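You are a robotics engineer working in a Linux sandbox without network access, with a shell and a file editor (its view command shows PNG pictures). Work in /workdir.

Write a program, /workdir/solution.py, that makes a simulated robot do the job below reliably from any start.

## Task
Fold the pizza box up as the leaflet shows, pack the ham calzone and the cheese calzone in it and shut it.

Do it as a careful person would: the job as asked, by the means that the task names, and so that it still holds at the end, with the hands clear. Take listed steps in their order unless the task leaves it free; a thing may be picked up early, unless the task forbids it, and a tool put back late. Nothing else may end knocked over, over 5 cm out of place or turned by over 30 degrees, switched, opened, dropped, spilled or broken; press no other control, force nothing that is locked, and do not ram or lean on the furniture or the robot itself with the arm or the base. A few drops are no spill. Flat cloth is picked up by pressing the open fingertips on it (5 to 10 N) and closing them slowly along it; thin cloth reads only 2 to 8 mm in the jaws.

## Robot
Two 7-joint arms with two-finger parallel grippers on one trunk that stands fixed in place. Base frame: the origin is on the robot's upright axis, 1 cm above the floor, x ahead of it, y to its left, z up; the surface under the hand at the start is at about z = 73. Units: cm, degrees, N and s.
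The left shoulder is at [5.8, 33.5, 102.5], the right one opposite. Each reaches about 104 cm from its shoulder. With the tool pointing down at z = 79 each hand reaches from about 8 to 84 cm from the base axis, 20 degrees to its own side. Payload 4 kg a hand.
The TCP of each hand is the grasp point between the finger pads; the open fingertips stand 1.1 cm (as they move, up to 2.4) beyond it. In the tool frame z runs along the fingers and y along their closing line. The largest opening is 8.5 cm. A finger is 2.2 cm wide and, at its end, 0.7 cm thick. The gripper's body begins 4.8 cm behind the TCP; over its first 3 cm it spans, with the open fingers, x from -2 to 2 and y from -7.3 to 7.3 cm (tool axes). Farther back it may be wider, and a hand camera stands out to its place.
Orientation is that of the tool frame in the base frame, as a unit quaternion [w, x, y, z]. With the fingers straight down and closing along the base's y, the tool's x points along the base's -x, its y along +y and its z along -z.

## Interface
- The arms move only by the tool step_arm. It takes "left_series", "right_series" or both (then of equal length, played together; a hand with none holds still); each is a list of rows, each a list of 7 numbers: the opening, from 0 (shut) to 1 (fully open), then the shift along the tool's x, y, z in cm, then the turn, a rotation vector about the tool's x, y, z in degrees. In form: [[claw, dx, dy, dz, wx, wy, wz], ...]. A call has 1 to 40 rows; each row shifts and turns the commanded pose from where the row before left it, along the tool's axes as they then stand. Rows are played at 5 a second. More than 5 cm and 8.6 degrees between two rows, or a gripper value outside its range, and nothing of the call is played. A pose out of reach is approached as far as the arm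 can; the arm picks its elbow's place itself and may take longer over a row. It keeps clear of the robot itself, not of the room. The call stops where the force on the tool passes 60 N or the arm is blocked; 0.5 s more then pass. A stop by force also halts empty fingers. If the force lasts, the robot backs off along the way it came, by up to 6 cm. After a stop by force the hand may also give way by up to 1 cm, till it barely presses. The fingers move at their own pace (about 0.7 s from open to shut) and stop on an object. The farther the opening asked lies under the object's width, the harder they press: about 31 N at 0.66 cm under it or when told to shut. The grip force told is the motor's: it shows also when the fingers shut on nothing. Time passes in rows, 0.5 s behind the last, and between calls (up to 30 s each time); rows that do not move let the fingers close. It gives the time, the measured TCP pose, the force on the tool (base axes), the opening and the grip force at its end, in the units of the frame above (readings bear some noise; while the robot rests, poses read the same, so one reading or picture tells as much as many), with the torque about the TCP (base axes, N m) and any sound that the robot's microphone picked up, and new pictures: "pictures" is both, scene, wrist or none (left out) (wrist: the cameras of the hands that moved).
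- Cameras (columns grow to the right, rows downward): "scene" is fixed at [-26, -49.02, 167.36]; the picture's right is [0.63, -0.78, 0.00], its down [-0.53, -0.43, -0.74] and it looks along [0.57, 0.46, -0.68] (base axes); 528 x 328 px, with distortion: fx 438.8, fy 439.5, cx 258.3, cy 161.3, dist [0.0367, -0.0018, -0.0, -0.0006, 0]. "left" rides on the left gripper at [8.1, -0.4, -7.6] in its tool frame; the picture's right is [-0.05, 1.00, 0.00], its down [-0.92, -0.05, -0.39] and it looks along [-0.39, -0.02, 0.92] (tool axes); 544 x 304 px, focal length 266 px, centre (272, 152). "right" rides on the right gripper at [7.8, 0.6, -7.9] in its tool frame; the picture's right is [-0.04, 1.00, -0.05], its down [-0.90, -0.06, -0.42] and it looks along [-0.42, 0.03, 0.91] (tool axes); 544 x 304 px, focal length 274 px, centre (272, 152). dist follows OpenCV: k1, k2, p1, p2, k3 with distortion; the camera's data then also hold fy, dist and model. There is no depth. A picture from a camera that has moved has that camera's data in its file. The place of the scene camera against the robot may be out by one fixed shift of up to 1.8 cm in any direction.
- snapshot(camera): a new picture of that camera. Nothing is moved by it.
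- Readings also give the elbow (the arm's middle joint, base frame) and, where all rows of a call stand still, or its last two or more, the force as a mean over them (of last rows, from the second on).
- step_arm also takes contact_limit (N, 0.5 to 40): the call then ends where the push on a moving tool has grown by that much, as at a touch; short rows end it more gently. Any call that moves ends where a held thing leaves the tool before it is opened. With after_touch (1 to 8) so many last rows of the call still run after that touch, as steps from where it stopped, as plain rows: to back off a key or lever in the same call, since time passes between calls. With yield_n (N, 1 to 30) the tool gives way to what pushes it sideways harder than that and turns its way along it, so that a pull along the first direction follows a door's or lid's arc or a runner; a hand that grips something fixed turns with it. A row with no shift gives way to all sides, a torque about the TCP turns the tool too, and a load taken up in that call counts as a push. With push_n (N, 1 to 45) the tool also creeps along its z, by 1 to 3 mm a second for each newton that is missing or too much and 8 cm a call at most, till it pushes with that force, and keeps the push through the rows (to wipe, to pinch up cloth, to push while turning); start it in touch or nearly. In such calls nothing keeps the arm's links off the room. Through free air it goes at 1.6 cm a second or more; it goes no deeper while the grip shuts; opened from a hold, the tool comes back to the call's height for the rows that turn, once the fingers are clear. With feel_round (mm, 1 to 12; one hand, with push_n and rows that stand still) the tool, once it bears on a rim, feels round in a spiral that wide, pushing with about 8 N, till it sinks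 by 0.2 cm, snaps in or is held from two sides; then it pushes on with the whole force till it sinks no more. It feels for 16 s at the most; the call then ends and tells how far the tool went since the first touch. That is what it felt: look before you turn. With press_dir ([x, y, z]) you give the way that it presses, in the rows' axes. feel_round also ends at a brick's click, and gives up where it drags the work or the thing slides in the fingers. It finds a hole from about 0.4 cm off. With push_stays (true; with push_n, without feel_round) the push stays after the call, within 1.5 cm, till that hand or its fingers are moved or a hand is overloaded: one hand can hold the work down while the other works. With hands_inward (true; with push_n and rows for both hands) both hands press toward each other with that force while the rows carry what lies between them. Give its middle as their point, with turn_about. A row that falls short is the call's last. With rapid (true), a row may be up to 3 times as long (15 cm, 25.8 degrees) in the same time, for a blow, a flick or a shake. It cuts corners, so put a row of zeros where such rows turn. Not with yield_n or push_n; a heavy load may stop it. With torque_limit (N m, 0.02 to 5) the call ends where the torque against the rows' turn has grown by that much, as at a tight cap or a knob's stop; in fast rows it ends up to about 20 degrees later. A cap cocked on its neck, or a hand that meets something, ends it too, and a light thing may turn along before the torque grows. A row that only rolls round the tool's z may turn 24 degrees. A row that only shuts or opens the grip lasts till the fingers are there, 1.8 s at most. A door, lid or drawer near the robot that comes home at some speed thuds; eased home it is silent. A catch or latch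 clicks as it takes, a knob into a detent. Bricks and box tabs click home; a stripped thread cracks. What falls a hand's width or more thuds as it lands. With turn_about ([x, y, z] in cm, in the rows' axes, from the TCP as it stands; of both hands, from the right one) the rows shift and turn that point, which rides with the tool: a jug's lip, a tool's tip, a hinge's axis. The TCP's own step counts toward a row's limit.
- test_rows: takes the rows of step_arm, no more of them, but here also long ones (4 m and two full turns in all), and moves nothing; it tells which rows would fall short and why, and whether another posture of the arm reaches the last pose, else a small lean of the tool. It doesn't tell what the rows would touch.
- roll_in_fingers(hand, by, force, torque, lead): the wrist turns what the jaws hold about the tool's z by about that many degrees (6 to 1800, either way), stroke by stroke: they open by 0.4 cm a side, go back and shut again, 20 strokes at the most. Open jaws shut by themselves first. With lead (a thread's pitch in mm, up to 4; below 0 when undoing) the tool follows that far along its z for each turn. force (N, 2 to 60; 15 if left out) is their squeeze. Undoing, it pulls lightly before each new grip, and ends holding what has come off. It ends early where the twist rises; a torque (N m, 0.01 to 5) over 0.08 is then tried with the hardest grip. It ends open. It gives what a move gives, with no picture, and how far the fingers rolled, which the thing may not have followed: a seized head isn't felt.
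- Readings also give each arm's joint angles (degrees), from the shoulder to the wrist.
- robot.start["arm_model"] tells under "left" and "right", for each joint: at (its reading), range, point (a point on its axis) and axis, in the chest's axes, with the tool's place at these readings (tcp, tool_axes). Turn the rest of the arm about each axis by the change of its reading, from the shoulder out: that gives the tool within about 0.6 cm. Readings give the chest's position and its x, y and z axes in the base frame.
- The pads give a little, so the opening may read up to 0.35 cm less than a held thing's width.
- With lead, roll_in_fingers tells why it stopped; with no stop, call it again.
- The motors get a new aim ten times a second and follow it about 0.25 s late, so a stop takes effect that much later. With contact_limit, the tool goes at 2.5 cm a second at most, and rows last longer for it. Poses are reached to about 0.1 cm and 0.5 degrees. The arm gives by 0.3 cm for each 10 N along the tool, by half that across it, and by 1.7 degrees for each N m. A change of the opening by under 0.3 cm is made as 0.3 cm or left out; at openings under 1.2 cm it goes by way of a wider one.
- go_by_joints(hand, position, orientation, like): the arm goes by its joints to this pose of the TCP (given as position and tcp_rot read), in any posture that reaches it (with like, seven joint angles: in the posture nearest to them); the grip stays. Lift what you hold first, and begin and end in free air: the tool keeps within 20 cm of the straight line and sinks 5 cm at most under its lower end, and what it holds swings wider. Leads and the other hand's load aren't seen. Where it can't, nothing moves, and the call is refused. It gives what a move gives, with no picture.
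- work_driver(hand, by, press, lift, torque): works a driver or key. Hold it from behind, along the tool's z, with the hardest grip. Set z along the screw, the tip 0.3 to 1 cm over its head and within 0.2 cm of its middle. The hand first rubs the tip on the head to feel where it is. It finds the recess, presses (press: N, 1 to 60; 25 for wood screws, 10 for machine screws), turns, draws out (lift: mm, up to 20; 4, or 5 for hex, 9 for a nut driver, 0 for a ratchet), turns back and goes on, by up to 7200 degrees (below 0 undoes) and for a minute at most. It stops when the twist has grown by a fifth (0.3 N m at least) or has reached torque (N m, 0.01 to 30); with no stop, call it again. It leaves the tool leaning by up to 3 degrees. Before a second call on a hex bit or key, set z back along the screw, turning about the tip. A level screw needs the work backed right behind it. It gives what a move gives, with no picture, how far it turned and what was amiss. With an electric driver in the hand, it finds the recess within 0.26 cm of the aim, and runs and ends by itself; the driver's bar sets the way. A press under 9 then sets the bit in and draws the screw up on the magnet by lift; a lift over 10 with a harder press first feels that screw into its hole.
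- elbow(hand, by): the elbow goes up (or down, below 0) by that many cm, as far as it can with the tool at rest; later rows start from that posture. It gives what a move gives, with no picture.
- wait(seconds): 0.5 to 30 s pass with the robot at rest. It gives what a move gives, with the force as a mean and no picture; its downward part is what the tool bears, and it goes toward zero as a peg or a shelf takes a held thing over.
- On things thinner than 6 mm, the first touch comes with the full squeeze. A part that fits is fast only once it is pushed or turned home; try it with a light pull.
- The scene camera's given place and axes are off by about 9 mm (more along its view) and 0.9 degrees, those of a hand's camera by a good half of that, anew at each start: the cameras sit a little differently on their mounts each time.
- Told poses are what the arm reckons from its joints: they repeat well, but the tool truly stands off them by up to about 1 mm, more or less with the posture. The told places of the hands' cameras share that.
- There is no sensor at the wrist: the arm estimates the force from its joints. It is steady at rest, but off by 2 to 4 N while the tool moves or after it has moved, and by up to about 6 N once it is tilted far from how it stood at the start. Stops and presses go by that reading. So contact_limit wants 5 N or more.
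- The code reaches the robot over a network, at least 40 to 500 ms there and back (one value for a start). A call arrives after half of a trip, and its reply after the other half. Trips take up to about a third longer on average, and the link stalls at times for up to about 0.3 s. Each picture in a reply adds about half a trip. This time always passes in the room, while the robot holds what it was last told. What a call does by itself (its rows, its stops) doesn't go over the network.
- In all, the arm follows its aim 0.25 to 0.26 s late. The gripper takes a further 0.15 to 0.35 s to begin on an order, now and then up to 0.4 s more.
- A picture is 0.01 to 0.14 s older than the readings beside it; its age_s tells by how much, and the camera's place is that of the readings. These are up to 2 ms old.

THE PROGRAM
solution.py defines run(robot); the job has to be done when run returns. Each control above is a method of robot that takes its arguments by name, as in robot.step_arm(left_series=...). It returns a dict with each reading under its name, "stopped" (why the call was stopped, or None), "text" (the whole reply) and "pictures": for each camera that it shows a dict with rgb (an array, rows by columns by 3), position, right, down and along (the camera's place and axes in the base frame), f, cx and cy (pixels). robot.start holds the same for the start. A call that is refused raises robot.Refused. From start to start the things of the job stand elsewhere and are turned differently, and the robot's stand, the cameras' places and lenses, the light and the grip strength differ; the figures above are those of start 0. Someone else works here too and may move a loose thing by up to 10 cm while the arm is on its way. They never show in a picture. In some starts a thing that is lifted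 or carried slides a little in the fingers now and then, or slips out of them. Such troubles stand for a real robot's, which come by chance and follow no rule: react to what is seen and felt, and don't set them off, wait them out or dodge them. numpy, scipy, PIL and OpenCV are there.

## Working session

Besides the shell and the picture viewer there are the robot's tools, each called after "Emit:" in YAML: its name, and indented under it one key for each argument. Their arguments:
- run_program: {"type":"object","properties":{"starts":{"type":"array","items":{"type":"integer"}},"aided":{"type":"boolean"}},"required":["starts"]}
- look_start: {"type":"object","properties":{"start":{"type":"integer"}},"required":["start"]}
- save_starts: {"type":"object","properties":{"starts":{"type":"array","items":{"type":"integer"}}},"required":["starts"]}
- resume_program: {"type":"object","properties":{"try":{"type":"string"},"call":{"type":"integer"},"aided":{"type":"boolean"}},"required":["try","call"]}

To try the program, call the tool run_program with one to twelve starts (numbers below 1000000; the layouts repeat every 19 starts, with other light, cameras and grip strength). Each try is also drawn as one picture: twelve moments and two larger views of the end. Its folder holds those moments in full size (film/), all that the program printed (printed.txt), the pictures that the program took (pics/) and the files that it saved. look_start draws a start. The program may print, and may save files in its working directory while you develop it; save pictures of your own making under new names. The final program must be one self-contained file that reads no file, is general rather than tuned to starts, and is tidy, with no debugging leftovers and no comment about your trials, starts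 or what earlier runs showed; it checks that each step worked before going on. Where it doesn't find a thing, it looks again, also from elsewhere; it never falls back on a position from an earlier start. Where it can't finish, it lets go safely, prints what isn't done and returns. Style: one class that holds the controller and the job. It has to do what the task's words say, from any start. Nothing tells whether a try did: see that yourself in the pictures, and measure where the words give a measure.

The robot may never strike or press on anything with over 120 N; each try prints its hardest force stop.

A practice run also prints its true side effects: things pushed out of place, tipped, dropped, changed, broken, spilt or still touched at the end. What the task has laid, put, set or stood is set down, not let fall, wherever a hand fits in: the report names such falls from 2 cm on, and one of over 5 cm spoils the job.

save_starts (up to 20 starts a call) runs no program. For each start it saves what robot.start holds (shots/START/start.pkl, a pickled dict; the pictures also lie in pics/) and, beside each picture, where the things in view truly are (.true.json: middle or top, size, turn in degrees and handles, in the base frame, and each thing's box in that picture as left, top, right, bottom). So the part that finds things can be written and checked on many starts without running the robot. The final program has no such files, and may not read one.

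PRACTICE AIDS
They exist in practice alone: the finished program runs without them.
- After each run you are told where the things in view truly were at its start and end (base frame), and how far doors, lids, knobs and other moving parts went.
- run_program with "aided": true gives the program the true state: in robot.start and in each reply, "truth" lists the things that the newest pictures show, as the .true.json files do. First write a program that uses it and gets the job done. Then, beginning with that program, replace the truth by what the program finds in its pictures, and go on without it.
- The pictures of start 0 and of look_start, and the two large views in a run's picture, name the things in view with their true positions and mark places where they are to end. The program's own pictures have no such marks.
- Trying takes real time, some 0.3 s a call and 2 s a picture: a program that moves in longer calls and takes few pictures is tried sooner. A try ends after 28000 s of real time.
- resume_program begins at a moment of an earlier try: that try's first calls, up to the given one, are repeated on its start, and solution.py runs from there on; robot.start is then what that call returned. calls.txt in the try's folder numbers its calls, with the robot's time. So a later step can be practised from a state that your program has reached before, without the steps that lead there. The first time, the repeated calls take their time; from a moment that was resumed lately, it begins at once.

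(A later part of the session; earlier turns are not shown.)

```bash
cd /workdir && ls -la . src dev && cat src/*.py
```

```text
.:
total 56
drwxr-xr-x  9 agent agent  4096 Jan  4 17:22 .
drwxr-xr-x 22 root  root   4096 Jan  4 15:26 ..
drwxr-xr-x  2 agent agent  4096 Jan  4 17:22 dev
drwxr-xr-x  2 agent agent  4096 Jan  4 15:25 pics
drwxr-xr-x 26 agent agent  4096 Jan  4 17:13 runs
drwxr-xr-x 37 agent agent  4096 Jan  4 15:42 shots
-rw-r--r--  1 agent agent 13135 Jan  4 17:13 solution.py
drwxr-xr-x  2 agent agent  4096 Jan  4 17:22 src
drwxr-xr-x  3 agent agent  4096 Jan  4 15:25 start0
drwxr-xr-x  2 agent agent  4096 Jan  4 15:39 v

dev:
total 124
drwxr-xr-x 2 agent agent  4096 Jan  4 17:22 .
drwxr-xr-x 9 agent agent  4096 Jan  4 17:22 ..
-rw-r--r-- 1 agent agent  1475 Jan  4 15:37 base0.py
-rw-r--r-- 1 agent agent 12217 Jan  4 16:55 base1.py
-rw-r--r-- 1 agent agent 41139 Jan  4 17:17 cal.pkl
-rw-r--r-- 1 agent agent  1086 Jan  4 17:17 cal.py
-rw-r--r-- 1 agent agent  1743 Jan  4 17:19 cal2.py
-rw-r--r-- 1 agent agent 23497 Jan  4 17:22 core.py
-rw-r--r-- 1 agent agent  2195 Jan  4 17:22 feas.py
-rw-r--r-- 1 agent agent  1950 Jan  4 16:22 kin.py
-rwxr-xr-x 1 agent agent   220 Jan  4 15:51 last.sh
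-rw-r--r-- 1 agent agent   495 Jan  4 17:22 mk.py
-rw-r--r-- 1 agent agent   528 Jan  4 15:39 mont.py
-rw-r--r-- 1 agent agent  1478 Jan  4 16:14 tr.py

src:
total 40
drwxr-xr-x 2 agent agent  4096 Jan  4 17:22 .
drwxr-xr-x 9 agent agent  4096 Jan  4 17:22 ..
-rw-r--r-- 1 agent agent  3050 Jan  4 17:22 00_head.py
-rw-r--r-- 1 agent agent   706 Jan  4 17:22 10_init.py
-rw-r--r-- 1 agent agent 12750 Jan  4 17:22 20_motion.py
-rw-r--r-- 1 agent agent  6991 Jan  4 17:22 30_box.py
"""Folds a pizza box from its blank, packs two calzones in it and shuts it.

One hand pins the card to the table while the other raises a panel by its edge and
bends it well past upright, so that it stays up after springing back.

Units are cm, degrees and N. The box frame has its origin on the table under the middle
of the box's floor, y toward the lid, x to the right and z up.
"""
from itertools import product
from types import SimpleNamespace

import cv2
import numpy as np
from scipy.ndimage import map_coordinates
from scipy.optimize import least_squares
from scipy.spatial.transform import Rotation

X, Y, Z = np.eye(3)
HANDS = ("left", "right")
OTHER = {"left": "right", "right": "left"}

# The arms: link lengths, joint senses and the joint angles that a plan may use.
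UPPER_ARM, FOREARM, WRIST_TO_TCP = 42.08, 31.43, 30.95
JOINT_SENSE = {"left": np.array([-1, 1, 1, 1, 1, 1, 1]), "right": np.array([1, 1, -1, 1, -1, 1, -1])}
JOINT_LIMIT = np.array([160, 118, 160, 139, 160, 110, 163])
SWIVELS = np.array([-45, -30, -15, 0, 15, 30, 45])

# The gripper: its stroke, the end face of the shut fingers and balls (x, y, z, radius) that cover it.
JAW_STROKE, FINGER_WIDTH, FINGER_THICKNESS, TIP = 8.5, 2.2, 0.68, 2.4
HAND_BALLS = np.array([
    (0, 0, 1.3, 1.3), (0, 0, -1, 1.7), (0, 1.5, -3.5, 2), (0, -1.5, -3.5, 2), (0, 4.1, -7, 2.4), (0, -4.1, -7, 2.4),
    (0, 0, -8, 3.8), (0, 0, -11.5, 4), (0, 0, -16, 4.6), (0, 0, -21, 4.6), (0, 0, -26, 4.7), (0, 0, -31, 5.2),
    (8, 0, -9, 2.7), (-4, 0, -11, 2.5), (5.5, 2.5, -15.5, 2.7), (5.5, -2.5, -15.5, 2.7)])
RADII = np.r_[HAND_BALLS[:, 3], 4.5, 4.5, 4.5, 4.8, 6, 5.3, 5.3, 5.5]

# The blank: half the floor's width, panel lengths and where the lid's creases lie.
CARD = 0.3
HALF, WALL, WALL_TOP, INNER_WALL = 7.65, 4.3, 0.7, 4.0
EAR_CREASE, FRONT_EAR, BACK_EAR = 7.33, 5.4, 4.86
LID_HALF, LID_END, WING, FLAP = 7.2, 26.26, 3.4, 3.4


def cos(angle):
    return np.cos(np.radians(angle))


def sin(angle):
    return np.sin(np.radians(angle))


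def norm(vectors):
    return np.linalg.norm(vectors, axis=-1)


def unit(vectors):
    return vectors / np.maximum(norm(vectors), 1e-9)[..., None]


def turn(axis, angles):
    """Rotation matrices about an axis."""
    vectors = np.radians(angles)[..., None] * np.asarray(axis, float)
    return Rotation.from_rotvec(vectors.reshape(-1, 3)).as_matrix().reshape(vectors.shape + (3,))


def attitude(heading, lean=0, toward=0):
    """Tool axes with the fingers down, the camera on the side of `heading` and the wrist leaning `toward`."""
    return turn([-sin(toward), cos(toward), 0], lean) @ turn(Z, heading) @ np.diag([1.0, -1, -1])


def along_line(corners, spacing):
    """Evenly spaced points on a chain of straight lines."""
    corners = np.asarray(corners, float)
    parts = [np.linspace(a, b, int(norm(b - a) / spacing) + 1, endpoint=False) for a, b in zip(corners, corners[1:])]
    return np.vstack(parts + [corners[-1:]])


class PizzaBoxPacker:
    """The controller and the job. A step that cannot be done raises RuntimeError."""

    def __init__(self, robot):
        self.robot = robot
        self.reading = robot.start
        chest = np.array(robot.start["chest position"])
        self.shoulder = {"left": chest + (6, 33, 0), "right": chest + (6, -33, 0)}
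        self.aim = {hand: self.pose(hand) for hand in HANDS}
        self.opening = {hand: min(robot.start[hand + "_width"], JAW_STROKE) for hand in HANDS}
        self.pinning = None
        self.table = 73.5
        self.box = np.zeros(3)
        self.obstacles = {}
        self.folds = dict.fromkeys(["side-1", "side1", "ear-1-1", "ear1-1", "ear-11", "ear11", "front", "top", "inner",
                                    "wing-1", "wing1", "flap", "back", "lid"], 0.0)

    # ---- Moving the hands ----

    def pose(self, hand):
        w, x, y, z = self.reading[hand + "_tcp_rot"]
        return np.array(self.reading[hand + "_position"], float), Rotation.from_quat([x, y, z, w]).as_matrix()

    def force(self, hand):
        return np.array(self.reading[hand + "_wrist_force"], float)

    def rows(self, hand, poses, pace):
        """Rows that lead in straight lines through the poses, at most `pace` cm each."""
        rows = []
        for goal, goal_axes in poses:
            place, axes = self.aim[hand]
            spin = Rotation.from_matrix(axes.T @ goal_axes).as_rotvec(degrees=True)
            count = int(max(1, np.ceil(norm(goal - place) / pace), np.ceil(norm(spin) / 8)))
            for step in range(count):
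                shift = (axes @ turn(spin, step / count)).T @ (goal - place)
                rows.append([self.opening[hand] / JAW_STROKE, *(shift / count), *(spin / count)])
            self.aim[hand] = goal, goal_axes
        return np.array(rows).tolist()

    def glide(self, hand, poses=(), pace=3.0, rest=0, **options):
        """Moves through the poses and rests for some rows. Returns whether it got there unhindered."""
        rows = self.rows(hand, poses, pace)
        rows += self.rows(hand, [self.aim[hand]] * rest, pace)
        for first in range(0, len(rows), 40):
            self.reading = self.robot.step_arm(**{hand + "_series": rows[first:first + 40]}, **options)
            if self.reading["stopped"] or any("out of reach" in key for key in self.reading):
                self.aim = {each: self.pose(each) for each in HANDS}
                return False
        return True

    def set_jaws(self, hand, width):
        if abs(width - self.opening[hand]) > 0.05:
            self.opening[hand] = float(np.clip(width, 0, JAW_STROKE))
            self.glide(hand, rest=2)

    def pin(self, hand, pose, force=42):
        """Comes down on the card at this pose and keeps pressing it on the table."""
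        place, axes = pose
        self.glide(hand, [(place + Z * 0.8, axes)])
        self.glide(hand, rest=8, push_n=force, push_stays=True, press_dir=(axes.T @ -Z).tolist())
        self.aim[hand] = self.pose(hand)
        self.pinning = hand
        if self.force(hand)[2] < force / 2:
            raise RuntimeError("the holding hand does not bear on the box")

    def unpin(self):
        hand, self.pinning = self.pinning, None
        if hand:
            place, axes = self.aim[hand]
            self.glide(hand, [(place + Z * 2.5, axes)], pace=0.9)
            self.glide(hand, [(place + Z * 10, axes)])
            self.aim[hand] = self.pose(hand)

    # ---- The arms' postures and what they may hit ----

    def solve_arm(self, hand, places, axes, swivels):
        """Joint angles and elbows for tool poses, with the elbow swung to the left by `swivels`."""
        shoulder = self.shoulder[hand]
        reach = places - WRIST_TO_TCP * axes[..., 2] - shoulder
        span, ahead = norm(reach)[..., None], unit(reach)
        up = unit(Z - ahead * ahead[..., 2:])
        foot = np.minimum((UPPER_ARM ** 2 - FOREARM ** 2 + span ** 2) / (2 * span), UPPER_ARM - 1e-3)
        aside = up * cos(swivels)[..., None] + np.cross(up, ahead) * sin(swivels)[..., None]
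        upper = foot * ahead + np.sqrt(UPPER_ARM ** 2 - foot ** 2) * aside
        u, f = unit(upper), unit(reach - upper)
        hinge = unit(np.cross(u, f))
        wrist = np.stack([np.cross(hinge, f), hinge, f], -2) @ axes
        joints = np.degrees(np.stack([
            np.arctan2(u[..., 1], u[..., 0]), np.arccos(u[..., 2]),
            np.arctan2(hinge[..., 2], -np.cross(hinge, u)[..., 2]), np.arccos(np.clip((u * f).sum(-1), -1, 1)),
            np.arctan2(wrist[..., 1, 2], wrist[..., 0, 2]), np.arccos(np.clip(wrist[..., 2, 2], -1, 1)),
            np.arctan2(-wrist[..., 2, 1], wrist[..., 2, 0])], -1))
        flipped = joints * [1, 1, 1, 1, 1, -1, 1] + [0, 0, 0, 0, 180, 0, 180]
        joints = np.where(abs(joints[..., 4:5]) > 100, flipped, joints)
        return (joints * JOINT_SENSE[hand] + 180) % 360 - 180, shoulder + upper

    def place_arm(self, hand, joints):
        """Tool poses and elbows for joint angles."""
        q = np.moveaxis(joints * JOINT_SENSE[hand], -1, 0)
        upper = turn(Z, q[0]) @ turn(Y, q[1]) @ turn(Z, q[2])
        fore = upper @ turn(Y, q[3])
        axes = fore @ turn(Z, q[4]) @ turn(Y, q[5]) @ turn(Z, q[6] + 180)
        elbows = self.shoulder[hand] + UPPER_ARM * upper[..., 2]
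        return elbows + FOREARM * fore[..., 2] + WRIST_TO_TCP * axes[..., 2], axes, elbows

    def posture(self, hand):
        """The model's joint angles and swivel that match the readings."""
        swivels = np.arange(-100.0, 101)
        joints, elbows = self.solve_arm(hand, *self.pose(hand), swivels)
        best = norm(elbows - self.reading[hand + "_elbow"]).argmin()
        read = np.array(self.reading[hand + "_joint angles"])
        twins = np.array([joints[best], joints[best] * [1, 1, 1, 1, 1, -1, 1] + [0, 0, 0, 0, 180, 0, 180]])
        offsets = (twins - read + 180) % 360 - 180
        return read + offsets[norm(offsets).argmin()], swivels[best]

    def balls(self, hand, places, axes, elbows):
        """Centres of the balls that cover the hand and the arm."""
        gripper = places[..., None, :] + HAND_BALLS[:, :3] @ np.swapaxes(axes, -1, -2)
        wrists, elbows = (places - WRIST_TO_TCP * axes[..., 2])[..., None, :], elbows[..., None, :]
        fore = wrists + (elbows - wrists) * np.linspace(0.2, 1, 5)[:, None]
        upper = elbows + (self.shoulder[hand] - elbows) * np.linspace(0.2, 0.6, 3)[:, None]
        return np.concatenate([np.broadcast_to(gripper, fore.shape[:-2] + gripper.shape[-2:]), fore, upper], -2)

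    def balls_now(self, hand):
        return self.balls(hand, *self.pose(hand), np.array(self.reading[hand + "_elbow"]))

    @staticmethod
    def gap(balls, others, other_radii, first=0):
        """Least distance from each set of an arm's balls (from the `first` on) to some other balls."""
        radii, balls = RADII[first:balls.shape[-2]], balls[..., first:, :]
        squares = (balls ** 2).sum(-1)[..., None] + (others ** 2).sum(-1) - 2 * balls @ others.T
        return ((np.sqrt(np.maximum(squares, 0)) - other_radii).min(-1, initial=99) - radii).min(-1)

    def room_gap(self, balls):
        """Least distance from each set of balls to the room, whose obstacles are bounded by planes."""
        gaps = np.full(balls.shape[:-1], 99.0)
        gaps[..., 4:] = balls[..., 4:, 2] - self.table
        for planes in self.obstacles.values():
            gaps = np.minimum(gaps, (balls @ planes[:, :3].T - planes[:, 3]).max(-1))
        return (gaps - RADII).min(-1)

    def postures(self, hand, places, axes, costs):
        """The usable postures for candidate strokes (n, key poses, ...), cheapest first."""
        index, swivels = np.repeat(np.arange(len(places)), len(SWIVELS)), np.tile(SWIVELS, len(places))
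        joints, elbows = self.solve_arm(hand, places[index], axes[index], swivels[:, None])
        slack = np.minimum((JOINT_LIMIT - abs(joints)).min((1, 2)), joints[..., 3].min(1) - 24)
        keep = (slack > 0) & (np.ptp(joints, axis=1).max(1) < 90)
        index, swivels, joints, elbows, slack = index[keep], swivels[keep], joints[keep], elbows[keep], slack[keep]
        balls = self.balls(hand, places[index], axes[index], elbows)
        gaps = self.room_gap(balls).min(1)
        costs = (np.asarray(costs)[index] + (swivels / 45) ** 2 + np.maximum(0, 1 - slack / 15)
                 + np.maximum(0, 2 - gaps / 2) + np.maximum(0, 2 - abs(joints[..., 5]).min(1) / 10)
                 + abs(joints[:, 0] - self.reading[hand + "_joint angles"]).max(1) / 150)
        order = [i for i in costs.argsort() if gaps[i] > 0.5]
        return SimpleNamespace(index=index[order], swivels=swivels[order], balls=balls[order], costs=costs[order])

    def routes(self, hand, pose, swivel):
        """Yields chains of joint angles that lead to a pose without touching anything, shortest first."""
        start, start_swivel = self.posture(hand)
        goal = self.solve_arm(hand, *pose, np.array(swivel))[0]
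        others, card = self.balls_now(OTHER[hand]), self.to_base(self.card_points(self.folds))

        def gaps(joints):
            balls = self.balls(hand, *self.place_arm(hand, joints))
            return np.stack([self.room_gap(balls) - 1.5, self.gap(balls, others, RADII) - 1.5,
                             self.gap(balls, card, 1.0), balls[..., 0, 2] - self.table - 5,
                             (JOINT_LIMIT + 5 - abs(joints)).min(-1), joints[..., 3] - 15], -1)

        def lifted(joints, end, end_swivel):
            place, axes = end
            home = unit((self.shoulder[hand] - place) * (1, 1, 0))
            shifts = np.array([Z * rise + home * back for rise, back in product((0, 5, 12, 20), (0, 7, 16))])
            vias = self.solve_arm(hand, place + shifts, axes, np.array(end_swivel))[0]
            return np.vstack([joints, vias[1:]])

        def clear(a, b):
            key = a.tobytes() + b.tobytes()
            if key not in known:
                known[key] = (gaps(np.linspace(a, b, int(abs(b - a).max() / 2) + 3)) > least).all()
            return known[key]

        known, least = {}, np.minimum(gaps(np.array([start, goal])).min(0) - 0.3, 0)
        chains = []
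        for out, back in product(lifted(start, self.pose(hand), start_swivel), lifted(goal, pose, swivel)):
            for middle in (out, np.r_[out[:6], back[6]], np.r_[back[:6], out[6]]):
                chain = np.array([start, out, middle, back, goal])
                chains.append(chain[np.r_[True, np.diff(chain, axis=0).any(1)]])
        chains.sort(key=lambda chain: (abs(np.diff(chain, axis=0)).max(1) + 20).sum())
        return (chain[1:] for chain in chains if all(map(clear, chain, chain[1:])))

    def try_travel(self, hand, pose, swivel):
        """Takes the hand through free air to a pose. Returns whether there was a way."""
        refused = []
        for _ in range(6):
            chain = next((chain for chain in self.routes(hand, pose, swivel)
                          if not any(abs(chain[0] - joints).max() < 3 for joints in refused)), None)
            if chain is None:
                return False
            try:
                for joints in chain:
                    place, axes, _ = self.place_arm(hand, joints)
                    self.reading = self.robot.go_by_joints(
                        hand=hand, position=place.tolist(), like=joints.tolist(),
                        orientation=np.roll(Rotation.from_matrix(axes).as_quat(), 1).tolist())
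                    if self.reading["stopped"]:
                        self.aim = {each: self.pose(each) for each in HANDS}
                        raise RuntimeError(f"the {hand} arm was stopped on its way")
                    self.aim[hand] = place, axes
                return True
            except self.robot.Refused:
                refused.append(joints)
        return False

    def stand_aside(self, hand, keep_clear, margin):
        """Parks the hand at least `margin` away from the other arm's balls in all postures of `keep_clear`."""
        others, radii = keep_clear.reshape(-1, 3), np.tile(RADII, len(keep_clear))
        if self.gap(self.balls_now(hand), others, radii) > margin:
            return
        place, axes = self.pose(hand)
        heading = np.degrees(np.arctan2(axes[1, 0], axes[0, 0]))
        spots = [(self.shoulder[hand] * (1, 1, 0) + (x, y, self.table + z), attitude(angle)) for x, y, z, angle in
                 product(range(24, 60, 8), range(-32, 33, 8), (14, 24, 36), (heading, -60, 0, 60))]
        places, turns = (np.array(part)[:, None] for part in zip(*spots))
        found = self.postures(hand, places, turns, norm(places[:, 0] - place) / 15)
        for i in np.flatnonzero(self.gap(found.balls[:, 0], others, radii) > margin + 1)[:25]:
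            if self.try_travel(hand, spots[found.index[i]], found.swivels[i]):
                return
        raise RuntimeError(f"the {hand} hand finds no room to stand aside")

    def travel(self, hand, pose, swivel, stroke_balls):
        """Takes the hand to the pose where a stroke begins; the other hand makes way unless it is pinning."""
        if self.pinning is None:
            self.stand_aside(OTHER[hand], stroke_balls, 1.5)
        if self.try_travel(hand, pose, swivel):
            return
        if self.pinning is None:
            self.stand_aside(OTHER[hand], np.vstack([stroke_balls, [self.balls_now(hand)]]), 9)
            if self.try_travel(hand, pose, swivel):
                return
        raise RuntimeError(f"the {hand} hand finds no free way")

    # ---- The box as a model ----

    def to_base(self, points):
        return np.asarray(points, float) @ turn(Z, self.box[2]).T + (*self.box[:2], self.table)

    def to_box(self, points):
        return (np.asarray(points, float) - (*self.box[:2], self.table)) @ turn(Z, self.box[2])

    @staticmethod
    def panels(folds):
        """The outline of each panel in the box frame, at the middle of the card, for these fold angles."""
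        front, top, inner = -HALF - WALL, -HALF - WALL - WALL_TOP, -HALF - WALL - WALL_TOP - INNER_WALL
        back, edge = HALF + WALL, HALF + WALL

        def mirrored(*half):
            return list(half) + [(-x, y) for x, y in reversed(half)]

        # name: parent, a point on the crease, the way out from it, outline
        parts = {
            "floor": (None, None, None, mirrored((HALF, -HALF), (HALF, HALF))),
            "front": ("floor", (0, -HALF), -Y, mirrored((HALF, -HALF), (HALF, front))),
            "top": ("front", (0, front), -Y, mirrored((7.3, front), (7.3, top))),
            "inner": ("top", (0, top), -Y, mirrored((7.3, top), (7.1, inner), (5.8, inner), (5.6, inner - 0.27),
                                                    (2.7, inner - 0.27), (2.5, inner))),
            "back": ("floor", (0, HALF), Y, mirrored((HALF, HALF), (HALF, back))),
            "lid": ("back", (0, back), Y, mirrored((LID_HALF, back), (LID_HALF, LID_END))),
            "flap": ("lid", (0, LID_END), Y, mirrored((6.7, LID_END), (5.5, LID_END + FLAP)))}
        for sx in (-1, 1):
            side = [(HALF, -EAR_CREASE), (edge, -EAR_CREASE), (edge, EAR_CREASE), (HALF, EAR_CREASE)]
            wing = [(LID_HALF, 12.4), (8.5, 12.9), (9.6, 14.0), (10.3, 15.2), (LID_HALF + WING, 16.3),
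                    (LID_HALF + WING, 24.2), (LID_HALF, 25.4)]
            parts[f"side{sx}"] = "floor", (sx * HALF, 0), sx * X, np.array(side) * (sx, 1)
            parts[f"wing{sx}"] = "lid", (sx * LID_HALF, 0), sx * X, np.array(wing) * (sx, 1)
            for sy, end in ((-1, EAR_CREASE + FRONT_EAR), (1, EAR_CREASE + BACK_EAR)):
                ear = [(7.8, EAR_CREASE), (7.8, end), (10.8, end), (11.8, end - 2), (11.8, EAR_CREASE)]
                parts[f"ear{sx}{sy}"] = f"side{sx}", (0, sy * EAR_CREASE), sy * Y, np.array(ear) * (sx, sy)
        outlines = {}
        for name, (_, _, _, outline) in parts.items():
            points, link = np.c_[outline, np.full(len(outline), CARD / 2)], name
            while link != "floor":
                parent, crease, out, _ = parts[link]
                pivot = np.r_[crease, CARD / 2]
                points, link = (points - pivot) @ turn(np.cross(out, Z), folds[link]).T + pivot, parent
            outlines[name] = points
        return outlines

    def card_points(self, folds):
        """Points on the rims of the panels that stand off the table."""
        points = np.vstack([along_line(outline, 1.2) for outline in self.panels(folds).values()])
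        return points[points[:, 2] > 1.5]

    def finger(self, point, axes, facing=(0, 0, 0)):
        """The pose that puts the shut fingers' tip on a box point: the rim of the tip that leads toward `facing`."""
        lead = axes.T @ facing
        rim = np.clip(lead[:2] * 8, -1, 1) * (FINGER_WIDTH / 2, FINGER_THICKNESS)
        axes = turn(Z, self.box[2]) @ axes
        return self.to_base(point) - axes @ (*rim, TIP), axes

    # ---- Planning a step for two hands ----

    def pin_choices(self, spots, folds):
        """Box-frame poses that put the lowest corner of the shut fingers on a spot and keep off raised card."""
        leans = [(0, 0)] + list(product((14, 26, 38), range(0, 360, 30)))
        choices = list(product(range(0, 360, 45), leans))
        axes = np.array([attitude(heading, *lean) for heading, lean in choices])
        corners = np.c_[np.clip(-8 * axes[:, 2, :2], -1, 1) * (FINGER_WIDTH / 2, FINGER_THICKNESS),
                        np.full(len(axes), TIP)]
        spots = np.repeat(np.array(spots, float), len(axes), 0)
        copies = len(spots) // len(axes)
        places = spots[:, :3] - np.tile(np.einsum("nij,nj->ni", axes, corners), (copies, 1))
        costs = spots[:, 3] + np.tile([(lean / 30) ** 2 for _, (lean, _) in choices], copies)
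        axes = np.tile(axes, (copies, 1, 1))
        balls = places[:, None] + HAND_BALLS[:, :3] @ np.swapaxes(axes, 1, 2)
        card = np.vstack([self.card_points(each) for each in folds])
        keep = self.gap(balls, card, 0.5, first=0 if spots[0, 2] < 1 else 2) > 0
        return places[keep], axes[keep], costs[keep]

    def plan_pair(self, strokes, pins):
        """Picks the working hand, one of the strokes (key poses, cost, tag) and a pinning pose that suit each other."""
        places = np.array([[place for place, _ in poses] for poses, _, _ in strokes])
        axes = np.array([[axes for _, axes in poses] for poses, _, _ in strokes])
        pin_places, pin_axes = self.to_base(pins[0]), turn(Z, self.box[2]) @ pins[1]
        best = SimpleNamespace(cost=np.inf)
        for hand in HANDS:
            work = self.postures(hand, places, axes, [cost for _, cost, _ in strokes])
            if not len(work.costs) or work.costs[0] > best.cost:
                continue
            hold = self.postures(OTHER[hand], pin_places[:, None], pin_axes[:, None], pins[2])
            for index, swivel, balls, cost in zip(work.index, work.swivels, work.balls, work.costs):
                count = min(np.searchsorted(hold.costs, best.cost - cost), 1200)
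                if not count:
                    break
                alive, gaps = np.arange(count), np.full(count, 99.0)
                for key_balls in balls[::-1]:
                    gaps = np.minimum(gaps, self.gap(hold.balls[alive, 0], key_balls, RADII))
                    alive, gaps = alive[gaps > 0.3], gaps[gaps > 0.3]
                totals = cost + hold.costs[alive] + np.maximum(0, 2.5 - gaps)
                if len(alive) and totals.min() < best.cost:
                    i = alive[totals.argmin()]
                    best = SimpleNamespace(
                        cost=totals.min(), hand=hand, start=strokes[index][0][0], tag=strokes[index][2], swivel=swivel,
                        balls=balls, pin=(pin_places[hold.index[i]], pin_axes[hold.index[i]]),
                        pin_swivel=hold.swivels[i], pin_balls=hold.balls[i])
        return best

    def take_places(self, plan):
        """Brings both hands to where a planned step begins, with the holder pinning the box."""
        if not np.isfinite(plan.cost):
            raise RuntimeError("the hands cannot both reach the box")
        holder = OTHER[plan.hand]
        self.unpin()
        for hand in HANDS:
            self.set_jaws(hand, 0)
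        place, axes = plan.pin
        self.travel(holder, (place + Z * 8, axes), plan.pin_swivel, np.vstack([plan.pin_balls, plan.pin_balls + Z * 8]))
        self.pin(holder, plan.pin)
        self.travel(plan.hand, plan.start, plan.swivel, plan.balls)
```

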